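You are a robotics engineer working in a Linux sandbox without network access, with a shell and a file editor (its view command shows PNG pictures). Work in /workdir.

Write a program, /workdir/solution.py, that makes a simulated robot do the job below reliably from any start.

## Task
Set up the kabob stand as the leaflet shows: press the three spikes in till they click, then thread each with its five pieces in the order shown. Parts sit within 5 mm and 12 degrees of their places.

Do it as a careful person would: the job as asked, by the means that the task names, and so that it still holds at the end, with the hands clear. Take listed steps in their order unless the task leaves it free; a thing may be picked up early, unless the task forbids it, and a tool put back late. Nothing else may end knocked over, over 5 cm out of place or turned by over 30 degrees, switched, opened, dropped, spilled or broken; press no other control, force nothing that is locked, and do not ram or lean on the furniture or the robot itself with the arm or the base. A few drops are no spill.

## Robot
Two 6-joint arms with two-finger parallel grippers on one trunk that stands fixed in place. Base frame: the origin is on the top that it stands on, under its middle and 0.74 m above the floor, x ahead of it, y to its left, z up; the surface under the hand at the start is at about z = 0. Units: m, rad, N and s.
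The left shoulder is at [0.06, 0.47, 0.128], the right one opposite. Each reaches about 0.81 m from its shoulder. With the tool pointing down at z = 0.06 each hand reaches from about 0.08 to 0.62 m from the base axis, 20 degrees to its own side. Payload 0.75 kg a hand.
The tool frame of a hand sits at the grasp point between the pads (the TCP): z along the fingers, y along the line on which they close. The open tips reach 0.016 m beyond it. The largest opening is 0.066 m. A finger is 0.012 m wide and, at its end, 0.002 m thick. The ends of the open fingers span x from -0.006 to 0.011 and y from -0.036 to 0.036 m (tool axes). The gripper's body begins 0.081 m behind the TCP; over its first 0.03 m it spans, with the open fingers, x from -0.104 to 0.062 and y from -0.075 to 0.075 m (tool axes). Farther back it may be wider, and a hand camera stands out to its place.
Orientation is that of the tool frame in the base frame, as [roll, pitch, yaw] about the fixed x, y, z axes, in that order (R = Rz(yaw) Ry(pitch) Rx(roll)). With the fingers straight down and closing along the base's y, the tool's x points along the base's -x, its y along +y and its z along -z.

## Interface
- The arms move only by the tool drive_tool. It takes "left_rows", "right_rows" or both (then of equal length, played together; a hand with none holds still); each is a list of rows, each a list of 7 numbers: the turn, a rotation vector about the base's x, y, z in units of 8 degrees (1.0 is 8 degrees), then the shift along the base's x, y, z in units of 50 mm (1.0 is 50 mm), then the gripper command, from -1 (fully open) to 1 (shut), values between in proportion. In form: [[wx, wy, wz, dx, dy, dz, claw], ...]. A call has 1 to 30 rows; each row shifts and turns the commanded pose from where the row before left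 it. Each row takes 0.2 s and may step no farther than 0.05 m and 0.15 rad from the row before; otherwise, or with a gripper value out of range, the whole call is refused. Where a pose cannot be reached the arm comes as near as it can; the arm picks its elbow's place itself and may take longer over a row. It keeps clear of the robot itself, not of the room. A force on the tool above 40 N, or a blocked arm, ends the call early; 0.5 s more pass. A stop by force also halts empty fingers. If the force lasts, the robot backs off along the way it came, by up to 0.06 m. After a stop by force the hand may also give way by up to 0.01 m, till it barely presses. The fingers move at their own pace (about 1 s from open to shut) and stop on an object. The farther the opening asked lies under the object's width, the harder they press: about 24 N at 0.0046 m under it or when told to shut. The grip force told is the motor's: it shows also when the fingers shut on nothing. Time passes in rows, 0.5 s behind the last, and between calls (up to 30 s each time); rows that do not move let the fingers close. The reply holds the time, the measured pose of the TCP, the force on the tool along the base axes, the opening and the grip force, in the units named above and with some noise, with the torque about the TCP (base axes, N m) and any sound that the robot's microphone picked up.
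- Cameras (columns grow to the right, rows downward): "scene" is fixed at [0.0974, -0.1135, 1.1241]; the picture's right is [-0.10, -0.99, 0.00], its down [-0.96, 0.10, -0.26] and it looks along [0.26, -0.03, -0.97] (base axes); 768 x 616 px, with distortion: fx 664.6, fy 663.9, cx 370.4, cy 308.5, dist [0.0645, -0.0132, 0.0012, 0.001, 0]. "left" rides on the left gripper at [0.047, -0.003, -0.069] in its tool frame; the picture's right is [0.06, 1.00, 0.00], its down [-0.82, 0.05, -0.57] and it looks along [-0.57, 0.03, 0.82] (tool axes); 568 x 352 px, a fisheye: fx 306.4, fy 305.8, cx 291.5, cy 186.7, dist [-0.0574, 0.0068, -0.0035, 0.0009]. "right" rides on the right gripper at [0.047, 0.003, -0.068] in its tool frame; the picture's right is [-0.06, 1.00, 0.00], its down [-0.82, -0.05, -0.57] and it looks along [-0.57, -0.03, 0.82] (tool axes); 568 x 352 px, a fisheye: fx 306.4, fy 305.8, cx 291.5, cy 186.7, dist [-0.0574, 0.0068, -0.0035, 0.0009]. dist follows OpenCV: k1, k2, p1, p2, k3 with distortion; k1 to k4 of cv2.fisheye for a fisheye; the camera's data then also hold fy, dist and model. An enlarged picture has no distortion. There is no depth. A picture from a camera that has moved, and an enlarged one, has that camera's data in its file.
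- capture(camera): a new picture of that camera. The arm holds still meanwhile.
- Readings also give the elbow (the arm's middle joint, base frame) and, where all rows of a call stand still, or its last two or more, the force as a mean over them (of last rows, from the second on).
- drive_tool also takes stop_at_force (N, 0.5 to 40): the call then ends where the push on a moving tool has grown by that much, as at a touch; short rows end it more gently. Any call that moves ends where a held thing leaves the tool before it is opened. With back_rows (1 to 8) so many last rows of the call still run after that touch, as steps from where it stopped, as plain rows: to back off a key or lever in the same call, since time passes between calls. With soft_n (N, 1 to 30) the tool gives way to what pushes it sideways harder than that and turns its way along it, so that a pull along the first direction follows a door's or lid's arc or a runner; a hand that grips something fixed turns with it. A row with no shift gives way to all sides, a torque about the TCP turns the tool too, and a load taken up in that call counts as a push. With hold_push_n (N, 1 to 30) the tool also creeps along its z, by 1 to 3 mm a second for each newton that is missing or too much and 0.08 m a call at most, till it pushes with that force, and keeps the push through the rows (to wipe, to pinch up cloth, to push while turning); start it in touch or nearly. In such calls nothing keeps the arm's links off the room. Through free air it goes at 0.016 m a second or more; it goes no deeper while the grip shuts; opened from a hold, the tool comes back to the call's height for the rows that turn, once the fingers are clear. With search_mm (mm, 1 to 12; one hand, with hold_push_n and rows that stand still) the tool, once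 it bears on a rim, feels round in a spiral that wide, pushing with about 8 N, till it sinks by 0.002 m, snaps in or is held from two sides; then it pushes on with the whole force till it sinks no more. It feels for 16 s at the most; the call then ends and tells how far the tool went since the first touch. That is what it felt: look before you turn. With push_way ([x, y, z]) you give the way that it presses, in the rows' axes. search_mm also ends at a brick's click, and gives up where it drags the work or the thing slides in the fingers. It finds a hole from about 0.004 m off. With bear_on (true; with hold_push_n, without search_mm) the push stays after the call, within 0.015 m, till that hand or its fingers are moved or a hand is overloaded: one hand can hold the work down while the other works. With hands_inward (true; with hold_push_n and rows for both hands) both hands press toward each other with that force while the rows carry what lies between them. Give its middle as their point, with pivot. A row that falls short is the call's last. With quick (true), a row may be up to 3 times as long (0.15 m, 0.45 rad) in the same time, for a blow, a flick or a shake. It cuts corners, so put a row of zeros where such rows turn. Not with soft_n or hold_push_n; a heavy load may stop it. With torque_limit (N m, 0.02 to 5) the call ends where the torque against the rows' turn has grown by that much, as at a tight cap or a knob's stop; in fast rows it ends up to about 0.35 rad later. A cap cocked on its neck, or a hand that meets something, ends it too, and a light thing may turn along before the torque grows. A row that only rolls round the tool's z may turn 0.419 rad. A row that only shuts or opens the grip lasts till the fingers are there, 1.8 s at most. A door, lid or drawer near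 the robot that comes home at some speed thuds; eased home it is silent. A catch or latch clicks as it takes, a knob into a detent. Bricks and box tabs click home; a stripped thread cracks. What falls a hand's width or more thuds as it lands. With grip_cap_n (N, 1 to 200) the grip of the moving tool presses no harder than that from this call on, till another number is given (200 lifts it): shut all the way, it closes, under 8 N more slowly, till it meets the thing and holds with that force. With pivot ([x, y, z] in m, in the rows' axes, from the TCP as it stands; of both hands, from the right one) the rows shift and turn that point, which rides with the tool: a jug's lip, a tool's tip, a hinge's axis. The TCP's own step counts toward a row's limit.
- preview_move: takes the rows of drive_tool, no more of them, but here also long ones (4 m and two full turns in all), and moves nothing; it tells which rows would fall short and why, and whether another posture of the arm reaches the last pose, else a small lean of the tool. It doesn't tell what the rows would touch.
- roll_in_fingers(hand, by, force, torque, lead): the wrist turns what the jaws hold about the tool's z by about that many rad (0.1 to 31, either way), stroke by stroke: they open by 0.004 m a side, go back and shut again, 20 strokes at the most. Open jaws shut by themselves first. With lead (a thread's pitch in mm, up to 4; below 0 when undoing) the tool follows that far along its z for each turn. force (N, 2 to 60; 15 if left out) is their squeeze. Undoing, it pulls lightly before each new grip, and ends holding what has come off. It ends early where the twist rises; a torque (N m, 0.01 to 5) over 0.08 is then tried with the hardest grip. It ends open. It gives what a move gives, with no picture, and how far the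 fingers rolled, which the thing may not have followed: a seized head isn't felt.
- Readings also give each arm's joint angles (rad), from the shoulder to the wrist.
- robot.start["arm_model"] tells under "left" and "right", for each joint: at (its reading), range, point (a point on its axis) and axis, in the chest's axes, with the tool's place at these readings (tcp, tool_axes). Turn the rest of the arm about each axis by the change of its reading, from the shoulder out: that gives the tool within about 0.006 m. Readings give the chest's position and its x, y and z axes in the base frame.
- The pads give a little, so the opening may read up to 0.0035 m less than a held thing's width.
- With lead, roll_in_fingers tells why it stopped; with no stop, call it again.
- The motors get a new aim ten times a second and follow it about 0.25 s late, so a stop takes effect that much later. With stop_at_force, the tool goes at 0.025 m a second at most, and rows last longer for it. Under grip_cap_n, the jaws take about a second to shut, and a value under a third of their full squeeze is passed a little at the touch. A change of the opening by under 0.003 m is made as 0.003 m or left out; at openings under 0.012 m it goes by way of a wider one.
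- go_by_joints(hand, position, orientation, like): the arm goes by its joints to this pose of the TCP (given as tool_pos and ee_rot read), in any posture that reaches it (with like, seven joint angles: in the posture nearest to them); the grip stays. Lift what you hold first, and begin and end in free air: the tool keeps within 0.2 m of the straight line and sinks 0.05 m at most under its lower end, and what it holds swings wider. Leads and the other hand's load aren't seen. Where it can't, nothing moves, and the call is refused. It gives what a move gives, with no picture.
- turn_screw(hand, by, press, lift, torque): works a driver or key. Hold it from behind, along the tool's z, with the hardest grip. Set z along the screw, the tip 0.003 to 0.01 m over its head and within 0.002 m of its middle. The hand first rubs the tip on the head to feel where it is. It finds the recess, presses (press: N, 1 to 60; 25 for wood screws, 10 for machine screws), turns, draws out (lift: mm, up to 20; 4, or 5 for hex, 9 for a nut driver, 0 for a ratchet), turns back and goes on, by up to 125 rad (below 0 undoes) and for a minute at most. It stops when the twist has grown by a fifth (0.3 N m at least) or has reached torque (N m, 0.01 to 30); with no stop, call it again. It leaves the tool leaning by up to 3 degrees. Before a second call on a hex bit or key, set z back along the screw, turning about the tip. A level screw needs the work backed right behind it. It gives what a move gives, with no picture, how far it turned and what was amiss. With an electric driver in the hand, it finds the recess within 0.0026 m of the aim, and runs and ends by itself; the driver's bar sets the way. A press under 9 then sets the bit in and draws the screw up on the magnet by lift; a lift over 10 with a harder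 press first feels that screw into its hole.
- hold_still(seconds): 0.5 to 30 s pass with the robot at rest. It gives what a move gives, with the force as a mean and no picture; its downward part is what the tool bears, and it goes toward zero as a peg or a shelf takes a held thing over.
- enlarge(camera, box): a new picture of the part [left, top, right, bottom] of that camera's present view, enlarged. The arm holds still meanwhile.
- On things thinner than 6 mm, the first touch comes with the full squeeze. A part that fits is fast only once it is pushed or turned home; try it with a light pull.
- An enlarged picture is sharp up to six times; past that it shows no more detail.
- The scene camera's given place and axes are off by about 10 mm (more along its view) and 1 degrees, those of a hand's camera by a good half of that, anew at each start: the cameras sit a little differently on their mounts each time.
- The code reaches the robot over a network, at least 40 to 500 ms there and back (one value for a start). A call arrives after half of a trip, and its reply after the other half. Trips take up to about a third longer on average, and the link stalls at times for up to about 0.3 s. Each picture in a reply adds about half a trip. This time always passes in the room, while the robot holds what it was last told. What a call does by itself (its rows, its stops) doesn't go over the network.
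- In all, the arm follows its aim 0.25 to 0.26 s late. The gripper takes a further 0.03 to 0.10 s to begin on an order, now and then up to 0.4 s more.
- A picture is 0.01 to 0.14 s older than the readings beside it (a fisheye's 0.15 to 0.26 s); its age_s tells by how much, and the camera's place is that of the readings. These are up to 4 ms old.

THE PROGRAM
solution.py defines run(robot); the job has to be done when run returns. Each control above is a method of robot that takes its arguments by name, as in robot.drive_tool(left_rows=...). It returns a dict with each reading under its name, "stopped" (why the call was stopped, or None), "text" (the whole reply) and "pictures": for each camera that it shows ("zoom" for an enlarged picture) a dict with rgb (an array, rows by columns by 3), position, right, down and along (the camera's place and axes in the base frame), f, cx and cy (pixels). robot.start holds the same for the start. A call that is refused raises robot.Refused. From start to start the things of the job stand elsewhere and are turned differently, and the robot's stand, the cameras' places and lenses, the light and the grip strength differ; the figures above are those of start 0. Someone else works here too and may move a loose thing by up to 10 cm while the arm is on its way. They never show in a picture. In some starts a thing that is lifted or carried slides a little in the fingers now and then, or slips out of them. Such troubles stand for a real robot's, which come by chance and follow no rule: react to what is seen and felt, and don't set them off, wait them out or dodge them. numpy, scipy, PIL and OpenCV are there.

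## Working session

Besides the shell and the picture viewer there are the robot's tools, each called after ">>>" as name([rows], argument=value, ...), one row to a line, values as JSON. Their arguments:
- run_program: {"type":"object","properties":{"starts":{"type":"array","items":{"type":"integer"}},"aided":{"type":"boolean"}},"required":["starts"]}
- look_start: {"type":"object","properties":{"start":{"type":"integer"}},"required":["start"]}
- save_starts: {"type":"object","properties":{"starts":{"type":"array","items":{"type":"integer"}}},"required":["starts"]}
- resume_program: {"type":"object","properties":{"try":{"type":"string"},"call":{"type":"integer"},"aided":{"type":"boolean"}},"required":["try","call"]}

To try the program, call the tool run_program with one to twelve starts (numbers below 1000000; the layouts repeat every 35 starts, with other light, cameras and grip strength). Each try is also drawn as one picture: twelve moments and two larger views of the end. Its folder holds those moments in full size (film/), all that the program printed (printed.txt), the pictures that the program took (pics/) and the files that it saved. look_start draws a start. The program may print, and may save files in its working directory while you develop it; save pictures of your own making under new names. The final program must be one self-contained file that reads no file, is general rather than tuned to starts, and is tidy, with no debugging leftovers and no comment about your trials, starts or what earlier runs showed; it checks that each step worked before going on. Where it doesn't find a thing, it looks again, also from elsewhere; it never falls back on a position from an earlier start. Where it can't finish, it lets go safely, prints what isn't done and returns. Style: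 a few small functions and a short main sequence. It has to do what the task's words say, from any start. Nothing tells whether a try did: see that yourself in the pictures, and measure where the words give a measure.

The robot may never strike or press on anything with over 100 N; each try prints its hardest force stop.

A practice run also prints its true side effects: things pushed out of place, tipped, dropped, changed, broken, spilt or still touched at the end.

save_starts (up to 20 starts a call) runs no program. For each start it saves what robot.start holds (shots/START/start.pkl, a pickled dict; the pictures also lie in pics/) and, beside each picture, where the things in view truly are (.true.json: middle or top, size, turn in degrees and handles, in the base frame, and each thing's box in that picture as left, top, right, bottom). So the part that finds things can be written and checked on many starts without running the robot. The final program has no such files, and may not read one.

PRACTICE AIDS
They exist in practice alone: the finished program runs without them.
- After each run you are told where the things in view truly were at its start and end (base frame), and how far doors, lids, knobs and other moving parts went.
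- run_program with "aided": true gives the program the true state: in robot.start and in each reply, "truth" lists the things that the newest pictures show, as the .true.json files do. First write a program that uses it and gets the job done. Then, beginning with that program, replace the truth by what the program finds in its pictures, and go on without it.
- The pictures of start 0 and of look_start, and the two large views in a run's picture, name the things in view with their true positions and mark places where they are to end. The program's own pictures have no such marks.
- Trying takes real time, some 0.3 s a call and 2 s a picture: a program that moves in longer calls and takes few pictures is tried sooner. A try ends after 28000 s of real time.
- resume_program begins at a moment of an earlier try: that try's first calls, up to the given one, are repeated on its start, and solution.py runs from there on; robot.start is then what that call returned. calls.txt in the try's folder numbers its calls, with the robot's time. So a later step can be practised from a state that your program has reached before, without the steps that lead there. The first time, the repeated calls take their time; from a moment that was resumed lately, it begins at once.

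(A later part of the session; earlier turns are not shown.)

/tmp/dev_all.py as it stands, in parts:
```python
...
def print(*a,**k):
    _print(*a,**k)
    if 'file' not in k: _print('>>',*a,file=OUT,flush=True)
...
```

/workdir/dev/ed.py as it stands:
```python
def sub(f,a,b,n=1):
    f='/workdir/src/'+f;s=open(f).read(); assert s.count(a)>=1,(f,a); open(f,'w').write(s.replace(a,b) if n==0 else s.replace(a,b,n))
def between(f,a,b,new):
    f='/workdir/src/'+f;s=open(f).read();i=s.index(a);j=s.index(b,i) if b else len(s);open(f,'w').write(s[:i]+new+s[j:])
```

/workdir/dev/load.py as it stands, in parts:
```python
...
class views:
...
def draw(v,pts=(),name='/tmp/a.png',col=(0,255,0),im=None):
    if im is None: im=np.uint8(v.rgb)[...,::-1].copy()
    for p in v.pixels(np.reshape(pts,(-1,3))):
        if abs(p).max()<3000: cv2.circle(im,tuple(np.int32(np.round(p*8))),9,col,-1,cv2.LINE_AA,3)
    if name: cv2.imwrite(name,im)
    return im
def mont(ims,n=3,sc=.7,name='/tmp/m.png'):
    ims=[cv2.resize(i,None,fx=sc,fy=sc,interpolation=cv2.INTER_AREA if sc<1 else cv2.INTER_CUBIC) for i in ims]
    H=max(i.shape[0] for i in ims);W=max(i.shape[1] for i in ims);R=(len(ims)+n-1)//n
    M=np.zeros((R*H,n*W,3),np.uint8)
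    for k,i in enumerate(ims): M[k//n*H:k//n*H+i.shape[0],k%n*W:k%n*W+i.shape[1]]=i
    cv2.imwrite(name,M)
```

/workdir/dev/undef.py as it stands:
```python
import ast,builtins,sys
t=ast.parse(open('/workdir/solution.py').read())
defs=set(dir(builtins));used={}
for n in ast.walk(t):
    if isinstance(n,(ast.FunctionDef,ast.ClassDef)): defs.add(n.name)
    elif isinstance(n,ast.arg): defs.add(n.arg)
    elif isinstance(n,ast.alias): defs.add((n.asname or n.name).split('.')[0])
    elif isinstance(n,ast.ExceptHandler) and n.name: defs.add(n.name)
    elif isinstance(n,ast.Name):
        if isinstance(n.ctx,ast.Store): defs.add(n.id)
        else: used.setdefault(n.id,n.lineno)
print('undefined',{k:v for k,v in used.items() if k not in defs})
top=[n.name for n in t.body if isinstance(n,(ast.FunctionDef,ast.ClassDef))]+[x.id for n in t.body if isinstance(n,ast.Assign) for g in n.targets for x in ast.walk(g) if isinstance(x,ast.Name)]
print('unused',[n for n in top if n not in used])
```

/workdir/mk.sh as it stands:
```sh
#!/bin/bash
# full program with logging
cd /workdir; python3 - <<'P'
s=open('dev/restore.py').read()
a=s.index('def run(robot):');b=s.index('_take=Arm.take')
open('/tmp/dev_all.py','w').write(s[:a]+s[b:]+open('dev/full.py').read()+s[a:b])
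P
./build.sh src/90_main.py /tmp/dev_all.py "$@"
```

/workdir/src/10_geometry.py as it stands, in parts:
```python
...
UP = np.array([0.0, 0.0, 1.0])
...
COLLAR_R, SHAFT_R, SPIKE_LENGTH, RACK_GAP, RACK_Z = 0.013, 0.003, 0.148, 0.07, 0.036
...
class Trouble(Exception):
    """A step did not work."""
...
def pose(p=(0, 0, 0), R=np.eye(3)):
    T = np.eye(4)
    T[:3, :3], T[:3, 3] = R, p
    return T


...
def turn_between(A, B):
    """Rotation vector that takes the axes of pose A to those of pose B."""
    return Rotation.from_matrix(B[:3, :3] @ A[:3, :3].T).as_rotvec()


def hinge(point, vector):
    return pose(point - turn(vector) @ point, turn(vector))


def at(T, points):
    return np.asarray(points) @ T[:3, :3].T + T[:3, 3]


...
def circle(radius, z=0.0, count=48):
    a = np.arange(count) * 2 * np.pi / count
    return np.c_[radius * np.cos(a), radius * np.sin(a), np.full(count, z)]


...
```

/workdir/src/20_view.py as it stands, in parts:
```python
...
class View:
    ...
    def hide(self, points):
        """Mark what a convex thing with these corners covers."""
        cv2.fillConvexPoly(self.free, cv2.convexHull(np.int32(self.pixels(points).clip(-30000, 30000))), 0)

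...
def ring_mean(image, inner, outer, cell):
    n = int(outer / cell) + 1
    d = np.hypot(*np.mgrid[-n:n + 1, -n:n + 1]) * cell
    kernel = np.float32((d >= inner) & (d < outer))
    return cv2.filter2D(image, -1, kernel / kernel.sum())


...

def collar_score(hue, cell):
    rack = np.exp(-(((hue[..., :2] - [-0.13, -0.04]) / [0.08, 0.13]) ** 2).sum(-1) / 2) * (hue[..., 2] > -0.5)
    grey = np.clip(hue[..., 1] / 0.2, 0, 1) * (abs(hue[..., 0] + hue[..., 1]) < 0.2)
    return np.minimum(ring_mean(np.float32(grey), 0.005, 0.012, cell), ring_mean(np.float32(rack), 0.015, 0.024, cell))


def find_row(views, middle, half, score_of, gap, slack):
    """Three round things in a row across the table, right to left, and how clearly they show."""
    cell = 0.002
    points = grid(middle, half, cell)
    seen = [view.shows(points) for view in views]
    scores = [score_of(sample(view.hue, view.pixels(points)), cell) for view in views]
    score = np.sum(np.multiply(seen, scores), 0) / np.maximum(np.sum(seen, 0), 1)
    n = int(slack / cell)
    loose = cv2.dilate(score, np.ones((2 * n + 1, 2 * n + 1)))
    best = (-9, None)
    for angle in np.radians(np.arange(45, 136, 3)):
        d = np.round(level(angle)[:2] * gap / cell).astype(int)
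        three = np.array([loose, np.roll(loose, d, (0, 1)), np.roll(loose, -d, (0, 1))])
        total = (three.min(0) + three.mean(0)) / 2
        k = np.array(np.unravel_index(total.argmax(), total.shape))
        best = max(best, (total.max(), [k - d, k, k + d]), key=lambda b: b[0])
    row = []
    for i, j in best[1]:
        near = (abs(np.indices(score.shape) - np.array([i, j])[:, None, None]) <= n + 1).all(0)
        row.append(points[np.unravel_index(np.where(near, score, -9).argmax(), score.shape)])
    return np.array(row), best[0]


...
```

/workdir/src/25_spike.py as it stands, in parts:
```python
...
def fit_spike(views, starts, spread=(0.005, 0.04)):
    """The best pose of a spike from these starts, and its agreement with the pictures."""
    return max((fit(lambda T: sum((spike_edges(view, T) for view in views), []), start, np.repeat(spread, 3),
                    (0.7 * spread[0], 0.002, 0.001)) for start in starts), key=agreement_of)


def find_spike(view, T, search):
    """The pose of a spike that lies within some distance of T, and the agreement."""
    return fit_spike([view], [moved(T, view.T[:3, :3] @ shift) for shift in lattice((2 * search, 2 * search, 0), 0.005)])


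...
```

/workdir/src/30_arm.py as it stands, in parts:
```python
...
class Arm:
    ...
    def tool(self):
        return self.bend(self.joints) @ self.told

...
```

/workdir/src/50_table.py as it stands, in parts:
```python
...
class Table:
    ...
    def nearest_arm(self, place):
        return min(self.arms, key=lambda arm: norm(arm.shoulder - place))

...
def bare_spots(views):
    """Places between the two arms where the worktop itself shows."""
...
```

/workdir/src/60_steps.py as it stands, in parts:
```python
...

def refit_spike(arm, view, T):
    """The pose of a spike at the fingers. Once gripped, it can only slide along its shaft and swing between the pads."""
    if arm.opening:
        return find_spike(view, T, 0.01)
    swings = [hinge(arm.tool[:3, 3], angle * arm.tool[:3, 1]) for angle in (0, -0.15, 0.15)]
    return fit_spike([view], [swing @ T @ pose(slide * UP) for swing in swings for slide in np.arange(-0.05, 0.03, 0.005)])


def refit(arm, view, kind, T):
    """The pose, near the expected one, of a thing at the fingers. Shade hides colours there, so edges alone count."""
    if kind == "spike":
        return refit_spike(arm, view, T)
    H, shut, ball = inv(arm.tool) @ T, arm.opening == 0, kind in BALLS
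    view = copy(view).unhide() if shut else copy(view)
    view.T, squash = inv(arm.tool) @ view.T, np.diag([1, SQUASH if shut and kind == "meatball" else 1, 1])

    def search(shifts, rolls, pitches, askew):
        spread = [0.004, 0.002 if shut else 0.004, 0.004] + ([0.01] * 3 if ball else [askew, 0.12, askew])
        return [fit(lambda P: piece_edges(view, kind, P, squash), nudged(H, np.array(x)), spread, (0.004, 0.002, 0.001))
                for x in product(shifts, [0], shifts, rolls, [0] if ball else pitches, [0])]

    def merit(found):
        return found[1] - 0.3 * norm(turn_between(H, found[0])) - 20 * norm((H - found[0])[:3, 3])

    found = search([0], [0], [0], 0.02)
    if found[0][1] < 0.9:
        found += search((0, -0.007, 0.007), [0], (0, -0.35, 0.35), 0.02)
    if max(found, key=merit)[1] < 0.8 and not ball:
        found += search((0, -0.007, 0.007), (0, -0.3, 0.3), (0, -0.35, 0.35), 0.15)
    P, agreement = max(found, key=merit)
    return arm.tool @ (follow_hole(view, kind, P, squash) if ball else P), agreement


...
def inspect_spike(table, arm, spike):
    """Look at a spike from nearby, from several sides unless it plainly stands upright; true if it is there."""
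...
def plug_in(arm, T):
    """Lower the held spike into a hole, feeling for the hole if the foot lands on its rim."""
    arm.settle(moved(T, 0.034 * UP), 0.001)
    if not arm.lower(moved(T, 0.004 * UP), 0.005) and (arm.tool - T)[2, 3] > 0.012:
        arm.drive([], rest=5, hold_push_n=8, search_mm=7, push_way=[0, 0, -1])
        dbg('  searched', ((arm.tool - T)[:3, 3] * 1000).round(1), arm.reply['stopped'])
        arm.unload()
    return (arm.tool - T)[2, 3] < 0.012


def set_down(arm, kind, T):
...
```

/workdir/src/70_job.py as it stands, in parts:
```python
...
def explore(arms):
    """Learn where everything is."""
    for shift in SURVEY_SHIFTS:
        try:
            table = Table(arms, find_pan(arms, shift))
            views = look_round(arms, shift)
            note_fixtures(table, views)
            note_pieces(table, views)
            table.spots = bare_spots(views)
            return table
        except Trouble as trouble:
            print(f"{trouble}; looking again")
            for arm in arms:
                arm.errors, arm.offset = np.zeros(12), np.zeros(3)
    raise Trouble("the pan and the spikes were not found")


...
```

```bash
cd /workdir && sed -n 1,32p runs/039_start1186/log.txt | cut -c1-150; cat > /tmp/a.py <<'P'
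import sys;sys.path.insert(0,'dev')
from far1 import *
r='039_start1194';V=views(r);pan=pickle.load(open(f'runs/{r}/log.pkl','rb'))['pan']
vs=[V[i] for i in range(48,64)]
print(find_row(vs,np.array([0.15,pan[1],RACK_Z]),.55,collar_score,RACK_GAP,.004))
print(find_row(vs,np.array([0.4,.15,RACK_Z]),.2,collar_score,RACK_GAP,.004))
mont([np.uint8(v.rgb)[...,::-1] for v in vs[:8]],4,.65)
P
python3 /tmp/a.py
```

```text
right 24 [-0.  -0.2  0.2  0.8  1.1 -0.9] [-1.9  0.7 -0.7] [ 0.4 -0.6 -0.3] miss [0.22 0.63 1.53] [0.12 0.37 0.02 0.48] [ 0.3439 -0.1451  1.8212]
left 24 [ 0.3  0.1 -0.1  0.1  0.9  2.4] [ 1.2  4.4 -4.8] [ 0.3 -0.3 -0.5] miss [0.2  0.39 0.63] [0.21 0.32 0.78 0.21] [ 0.3444 -0.1488  1.8218]
  inspect spike right [-0.0004  0.0002  0.0006] [0.011 0.005 1.   ] 0.95
SPIKE 0 0 right [60. 46. -0.]
  socket [3.1 0.3 2.6] 1.0
  pregrasp [-0.4  0.1  4.6] 0.91
  grip [ 0.7  0.4 -0.9] 0.0043 33.4
  in hand [-0.9  1.3  0. ] [ 0.6  0.  -0.6] 0.83 0.0043
  in hand [ 1.  -0.1  2. ] [ 0.3 -8.6 -0.3] 0.69 0.0043
  searched [  0.4 -13.7   7.3] stopped in row 5 (right hand): it sank and bears again, or is held from two sides; the commanded pose is now the measur
  in hand [-4.3  0.  -6.4] [ 0.2 -0.1 -0.1] 0.57 0.0043
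  in hand [-0.2  0.4  0.6] [-0.6 -0.1  0.4] 0.6 0.0043
  searched [-2.5  5.8  9. ] stopped in row 5 (right hand): it sank and bears again, or is held from two sides; the commanded pose is now the measured 
  pressed False [-6.3 -4.9 35.2] [ 0.3668 -0.2194  0.0567]
  in hand [-0.  -0.1 -1.4] [-0.3  9.6  0.3] 0.6 0.0046
  in hand [ 0.5 -1.1 -0. ] [ 0.5  0.7 -0.5] 0.56 0.0046
  pressed True [-12.3  -9.9  25.8] [ 0.3645 -0.2247  0.0469]
  inspect spike left [ 0.0014 -0.0009  0.0014] [ 0.009 -0.004  1.   ] 0.91
SPIKE 1 1 left [-70.  46.   0.]
  socket [-0.9 -2.   1.2] 1.0
  pregrasp [-0.9 -0.6  1.6] 0.96
  grip [-0.3  1.  -1.2] 0.0046 32.6
  in hand [ 0.  -0.6 -1.1] [ 0.1 -0.6 -0.1] 0.67 0.0046
  in hand [-0.2 -0.   0.3] [ 0.1  0.  -0.1] 0.72 0.0046
  searched [-1.2  1.4 -0.6] None
  pressed True [-0.9  5.4 19.8] [ 0.342  -0.1434  0.0497]
  inspect spike left [-0.0016 -0.0009 -0.0001] [0.002 0.004 1.   ] 0.89
SPIKE 2 2 left [-70.  46.   0.]
  socket [-2.7  0.   0.7] 1.0
  pregrasp [-1.4  0.6  3.2] 0.95
  grip [-0.3  0.4 -0.7] 0.0046 33.2
  in hand [ 0.  -0.3  0.2] [ 0.  0. -0.] 0.76 0.0046
(array([[0.698, 0.215, 0.036],
       [0.698, 0.273, 0.036],
       [0.694, 0.349, 0.036]]), np.float64(0.3528859562344021))
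(array([[0.452, 0.094, 0.036],
       [0.452, 0.164, 0.036],
       [0.45 , 0.234, 0.036]]), np.float64(0.3412861291062895))
```

View /tmp/m.png

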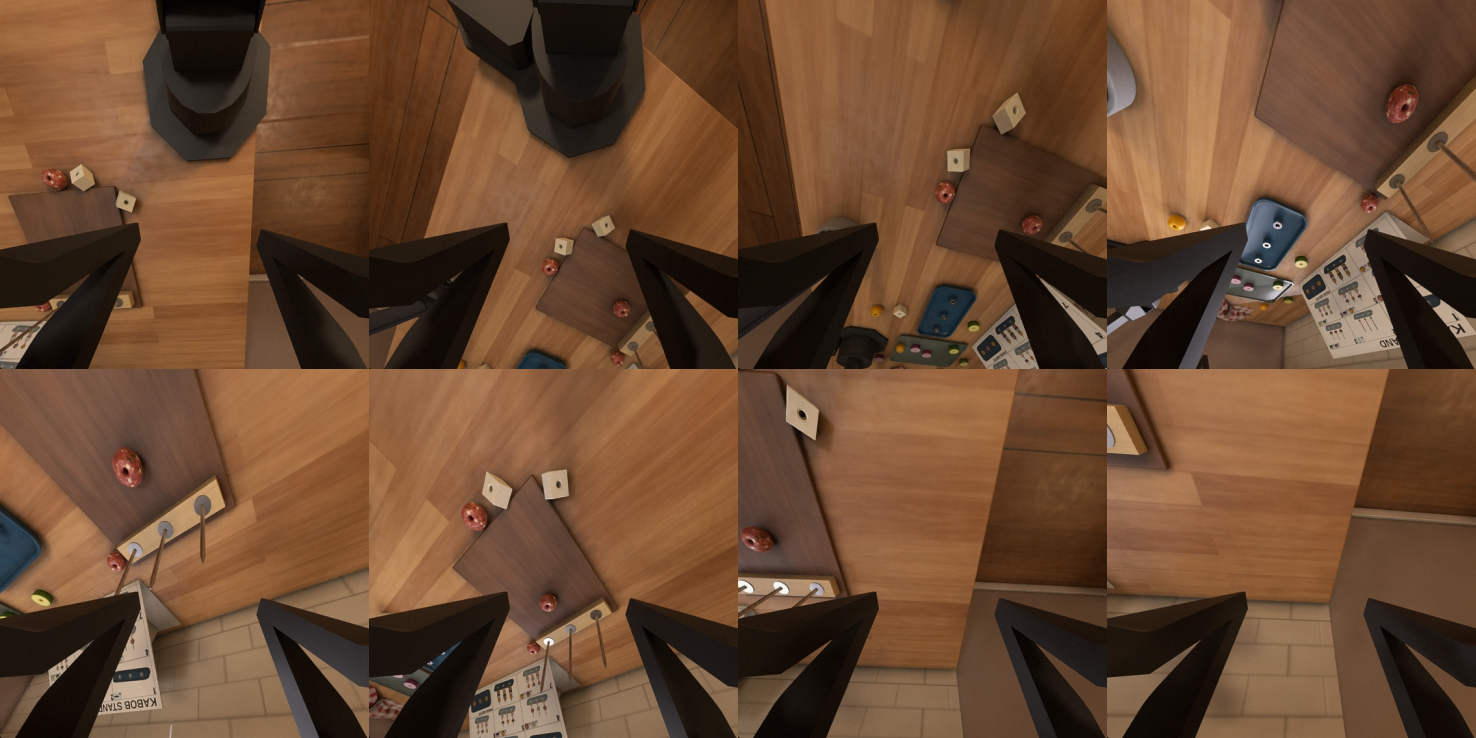

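```bash
cd /workdir && cat > dev/rack2.py <<'P'
import sys;sys.path.insert(0,'dev')
from far1 import *
import glob,os,re
def parts(hue):
    rack = np.exp(-(((hue[..., :2] - [-0.13, -0.04]) / [0.08, 0.13]) ** 2).sum(-1) / 2) * (hue[..., 2] > -0.5)
    grey = np.clip(hue[..., 1] / 0.2, 0, 1) * (abs(hue[..., 0] + hue[..., 1]) < 0.2)
    return np.float32(rack),np.float32(grey)
def s1(hue,cell):
    rack,grey=parts(hue)
    return np.minimum(ring_mean(grey, 0.005, 0.012, cell)-ring_mean(grey, 0.015, 0.024, cell), ring_mean(rack, 0.015, 0.024, cell))
for f in sorted(glob.glob('runs/03[1289]*/log.pkl'))+sorted(glob.glob('runs/02[79]*/log.pkl')):
    r=f[5:-8];pan=pickle.load(open(f,'rb'))['pan'][:2];V=views(r);k=48 if r>'039' else 32
    vs=[V[i] for i in range(k,k+16)];s=r[9:]
    for fn in (collar_score,s1):
        row,sc=find_row(vs,np.array([0.15,pan[1],RACK_Z]),.55,fn,RACK_GAP,.004)
        if fn is s1:
            import copy as C
            ws=[]
            for v in vs:
                w=C.copy(v);w.free=v.free.copy()
                for p in row: w.hide(p+circle(.03))
                ws.append(w)
            s+=f' {row[1,:2].round(2)} {sc:.2f} false {find_row(ws,np.array([0.15,pan[1],RACK_Z]),.55,fn,RACK_GAP,.004)[1]:.2f}'
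        else: s+=f' {sc:.2f}'
    print(s,end=' | ',flush=True)
P
python3 dev/rack2.py; cat dev/sp2.py
```

```text
1106 0.43 [0.51 0.49] 0.42 false 0.14 | 1114 0.49 [0.46 0.11] 0.45 false 0.11 | 1110 0.43 [0.5 0.4] 0.40 false 0.13 | 1111 0.51 [0.49 0.12] 0.37 false 0.16 | 1112 0.53 [0.5  0.33] 0.45 false 0.13 | 1116 0.38 [0.44 0.18] 0.31 false 0.12 | 1119 0.64 [0.5  0.13] 0.54 false 0.12 | 1124 0.48 [0.45 0.16] 0.40 false 0.19 | 1146 0.47 [0.49 0.13] 0.37 false 0.19 | 1148 0.34 [0.49 0.53] 0.32 false 0.11 | 1151 0.43 [0.44 0.18] 0.37 false 0.14 | 1155 0.53 [0.5  0.14] 0.43 false 0.11 | 1163 0.37 [0.44 0.12] 0.31 false 0.20 | 1153 0.48 [0.5 0.4] 0.42 false 0.11 | 1160 0.50 [0.46 0.24] 0.45 false 0.18 | 1173 0.42 [0.43 0.36] 0.37 false 0.16 | 1183 0.38 [0.49 0.53] 0.37 false 0.11 | 1186 0.49 [0.44 0.18] 0.42 false 0.15 | 1194 0.35 [0.45 0.16] 0.30 false 0.19 | 18 0.49 [0.42 0.36] 0.45 false 0.17 | 21 0.30 [0.51 0.49] 0.30 false 0.14 | 29 0.55 [0.46 0.11] 0.42 false 0.15 | 5 0.56 [0.46 0.24] 0.48 false 0.15 | 1071 0.35 [0.51 0.49] 0.34 false 0.15 | 1075 0.52 [0.5 0.4] 0.46 false 0.11 | 1079 0.50 [0.46 0.1 ] 0.43 false 0.15 | 1081 0.51 [0.44 0.18] 0.43 false 0.15 | import sys;sys.path.insert(0,'dev')
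from load import *
from solution import *
import os,re
class A: pass
def holds_():
    for run in sorted(glob.glob('runs/029*')+glob.glob('runs/031*')+glob.glob('runs/032*')):
        run=run[5:];V=views(run);H=None;last=-9;grp=[]
        for i,d in enumerate(V.D):
            if d.get('tag') and d['tag'][0]=='spike':
                if i!=last+1:
                    if grp: yield run,H,grp
                    H=d['tag'][1];grp=[]
                grp.append((i,V[i]));last=i
        if grp: yield run,H,grp
if __name__=='__main__':
  for run,H,grp in holds_():
    s=f'{run[2:3]}/{run[9:]} {grp[0][0]}:'
    for i,v in grp[:5]:
        a=A();a.tool=v.tool;a.opening=0
        P,ag=refit(a,v,'spike',a.tool@H);P=inv(a.tool)@P;e=(P-H)[:3,3]*1000;w=np.degrees(turn_between(H,P))
        s+=f' |{e[0]:.1f},{e[1]:.1f},{e[2]:.1f} {w[1]:.0f}° {ag*100:.0f}'
    print(re.sub(r'-0\b(?!\.)','0',s))
```

```bash
cd /workdir && python3 - <<'P'
import sys; sys.path.insert(0,'dev')
from ed import *
between('20_view.py','def collar_score','def find_row','''def collar_score(hue, cell):
    rack = np.float32(np.exp(-(((hue[..., :2] - [-0.13, -0.04]) / [0.08, 0.13]) ** 2).sum(-1) / 2) * (hue[..., 2] > -0.5))
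    grey = np.float32(np.clip(hue[..., 1] / 0.2, 0, 1) * (abs(hue[..., 0] + hue[..., 1]) < 0.2))
    return np.minimum(ring_mean(grey, 0.005, 0.012, cell) - ring_mean(grey, 0.015, 0.024, cell),
                      ring_mean(rack, 0.015, 0.024, cell))


''')
sub('70_job.py','''            table.spots = bare_spots(views)
            return table
''','''            table.spots = bare_spots(views)
            if not inspect_spike(table, table.nearest_arm(table.rack[1]), table.spikes[1]):
                raise Trouble("no spike stands where the rack was seen")
            return table
''')
P
./mk.sh; cat > /tmp/a.py <<'P'
import sys;sys.path.insert(0,'dev')
from far1 import *
V=views('039_start1186');idx=[i for i,d in enumerate(V.D) if d['tag'] and d['tag'][0]=='spike'][:6];print(idx)
H=V.D[idx[1]]['tag'][1];ims=[]
for i in idx:
    v=V[i];T=v.tool@H;s=''
    for a in (0,-.15,.15):
        P,ag=fit_spike([v],[hinge(v.tool[:3,3],a*v.tool[:3,1])@T@pose(sl*UP) for sl in np.arange(-.05,.03,.005)])
        s+=f' | {((inv(v.tool)@P-H)[:3,3]*1000).round(1)} {np.degrees(turn_between(H,inv(v.tool)@P))[1]:.1f} {ag:.2f}'
    print(i,s)
    ims.append(draw(v,at(T,np.r_[circle(COLLAR_R),np.outer(np.arange(0,.15,.01),UP)]),None))
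mont(ims,3,.85)
P
python3 /tmp/a.py
```

```text
[67, 68, 69, 70, 71, 72]
67  | [-0.   0.   0.1] -0.0 0.85 | [ 0.5 -0.2  2.6] -8.8 0.64 | [-0.5  0.2 -2.6] 8.4 0.62
68  | [ 3.   0.4 -4. ] -2.3 0.58 | [ 1.  -0.1  2. ] -8.6 0.69 | [ 3.3  1.  -6.3] 6.5 0.50
69  | [-2.1  0.2 -3.6] -0.4 0.54 | [-3.5  0.  -3.4] -8.6 0.55 | [-0.2  0.  -3.6] 8.6 0.55
70  | [-2.3  0.2 -3.1] -0.6 0.52 | [-3.7  0.5 -3.1] -8.7 0.61 | [ 6.  -0.2 -0.2] 8.2 0.49
71  | [-3.8  0.2 -4.4] 0.9 0.61 | [ 4.1  1.7 13.9] -8.4 0.51 | [-2.2  0.3 -5.4] 7.6 0.53
72  | [-3.3 -1.  -4.8] 0.6 0.57 | [-1.9 -0.8 -4.2] -9.0 0.44 | [-1.6 -0.9 -5.9] 7.9 0.53
```

View /tmp/m.png

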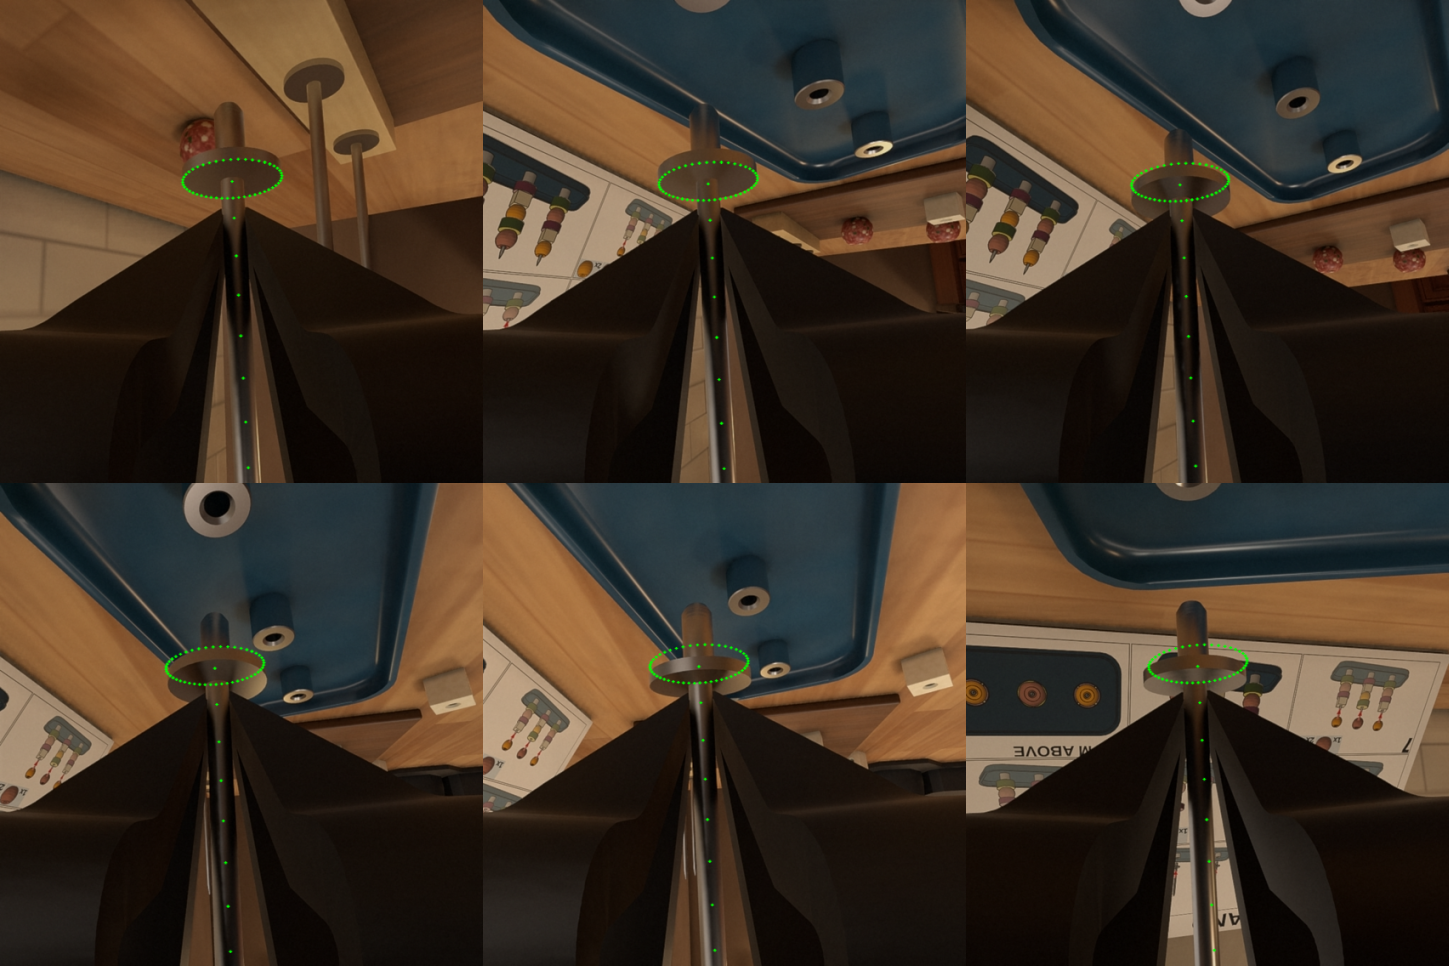

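```bash
cd /workdir && python3 - <<'P'
import sys; sys.path.insert(0,'dev')
from ed import *
between('60_steps.py','def refit_spike','def refit(','''def refit_spike(arm, view, T):
    """The pose of a spike at the fingers. Once gripped, it slides along its shaft rather than swings or shifts across."""
    if arm.opening:
        return find_spike(view, T, 0.01)
    swings = [hinge(arm.tool[:3, 3], angle * arm.tool[:3, 1]) for angle in (0, -0.15, 0.15)]
    found = [fit_spike([view], [swing @ T @ pose(slide * UP)], (0.002, 0.03))
             for swing in swings for slide in np.arange(-0.05, 0.03, 0.005)]
    return max(found, key=lambda f: f[1] - 1.2 * norm(turn_between(T, f[0])) - norm(at(inv(T), f[0][:3, 3]) * [30, 30, 3]))


''')
s=open('dev/sp2.py').read().replace("glob.glob('runs/032*'))","glob.glob('runs/032*')+glob.glob('runs/03[389]*'))");open('dev/sp2.py','w').write(s)
P
./mk.sh; time python3 dev/sp2.py > /tmp/sp.txt; wc -l /tmp/sp.txt; python3 - <<'P'
import re,numpy as np
R=[]
for l in open('/tmp/sp.txt'):
    f=[np.array(re.findall(r'-?[\d.]+',x),float) for x in l.split('|')[1:]]
    if len(f)>1:
        d=f[1]-f[0];R.append(np.r_[d[:4],f[0][4],f[1][4]])
        if abs(d[:3]).max()>1.6 or abs(d[3])>2 or len(f)>2 or min(f[0][4],f[1][4])<52: print(l.strip())
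print(len(R),np.percentile(abs(np.array(R)),[10,50,90],axis=0).round(1))
P
```

```text
77 /tmp/sp.txt
9/1071 50: |-0.8,0.1,-0.3 0° 66 |-0.4,0.5,-1.1 -1° 69 |-0.5,0.7,-0.2 0° 49 |-0.6,0.5,-0.3 0° 50 |-1.1,0.4,-0.1 0° 48
9/1075 50: |-0.2,-0.2,0.1 0° 64 |0.2,-0.1,-0.7 -1° 64 |0.4,-0.8,-0.7 -1° 63 |-0.3,-0.2,-0.3 0° 60 |-0.4,-1.2,-0.9 0° 58
9/1075 78: |-0.1,-0.4,-0.1 -1° 72 |1.2,-0.3,-0.7 -1° 72 |-0.2,-0.3,-0.3 0° 55 |-0.2,-0.9,0.1 0° 49 |0.1,-0.2,-0.1 0° 54
9/1079 50: |-0.3,0.5,-0.3 -1° 68 |-0.2,1.0,-0.8 -1° 64 |-0.6,0.0,-0.5 -1° 71
9/1079 55: |-0.0,-0.4,0.1 0° 66 |-0.1,-0.8,-0.3 -1° 76 |-0.3,-0.6,-0.2 0° 48
9/1081 50: |-0.1,0.8,-0.2 0° 68 |0.1,1.4,-0.3 0° 70 |0.2,-0.2,-0.3 -1° 60 |-1.1,1.1,0.1 1° 66
9/1081 60: |-0.3,0.1,-0.1 -1° 79 |0.2,-0.6,-0.4 0° 80 |-0.1,-0.6,-0.4 -1° 81 |-0.3,-0.1,-0.5 -1° 58 |-0.3,-1.4,-0.7 -1° 57
2/1111 54: |-0.7,0.1,-1.8 -1° 79 |-1.1,0.0,-1.4 -1° 74 |-1.2,-0.2,-1.3 -1° 86 |-1.2,0.3,-1.4 -1° 83 |-1.5,0.4,-0.9 -1° 78
2/1116 54: |19.8,0.9,17.7 0° 90 |19.8,0.9,18.9 -1° 94 |17.3,1.0,16.4 0° 97 |18.1,0.9,9.1 9° 89
2/1119 50: |-0.4,1.1,0.0 0° 86 |1.5,1.7,0.8 0° 91
2/1119 58: |-0.5,-0.8,-0.1 -1° 71 |3.3,-1.2,3.7 0° 38
3/1111 56: |15.0,0.3,10.5 0° 57 |14.9,-0.1,8.3 0° 56
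8/1146 61: |-0.4,0.2,-0.5 0° 69 |2.3,0.2,2.6 0° 86
8/1148 61: |8.0,0.8,7.3 0° 82 |8.7,-1.0,7.1 0° 95
9/1183 77: |-0.7,1.2,-0.2 0° 70 |-1.0,-0.6,-0.9 0° 68
9/1186 67: |-0.8,1.2,-0.1 0° 83 |-0.6,1.1,0.2 0° 71 |-3.1,1.3,-3.1 0° 47 |4.7,-0.5,3.9 0° 47 |-4.8,1.4,-4.0 1° 59
72 [[ 0.1  0.1  0.1  0.  61.  62.2]
 [ 0.4  0.4  0.4  0.  71.  75. ]
 [ 1.   1.1  0.8  1.  81.9 85.8]]
real	2m44.404s
user	2m37.876s
sys	0m1.227s
```

```bash
cd /workdir && python3 - <<'P'
import sys; sys.path.insert(0,'dev')
from ed import *
sub('60_steps.py','''    return (arm.tool - T)[2, 3] < 0.012

''','''    return (arm.tool - T)[2, 3] < 0.012 and norm((arm.tool - T)[:2, 3]) < 0.01

''')
P
./mk.sh; python3 dev/undef.py
```

```text
undefined {}
unused ['st', 'restore_table']
```

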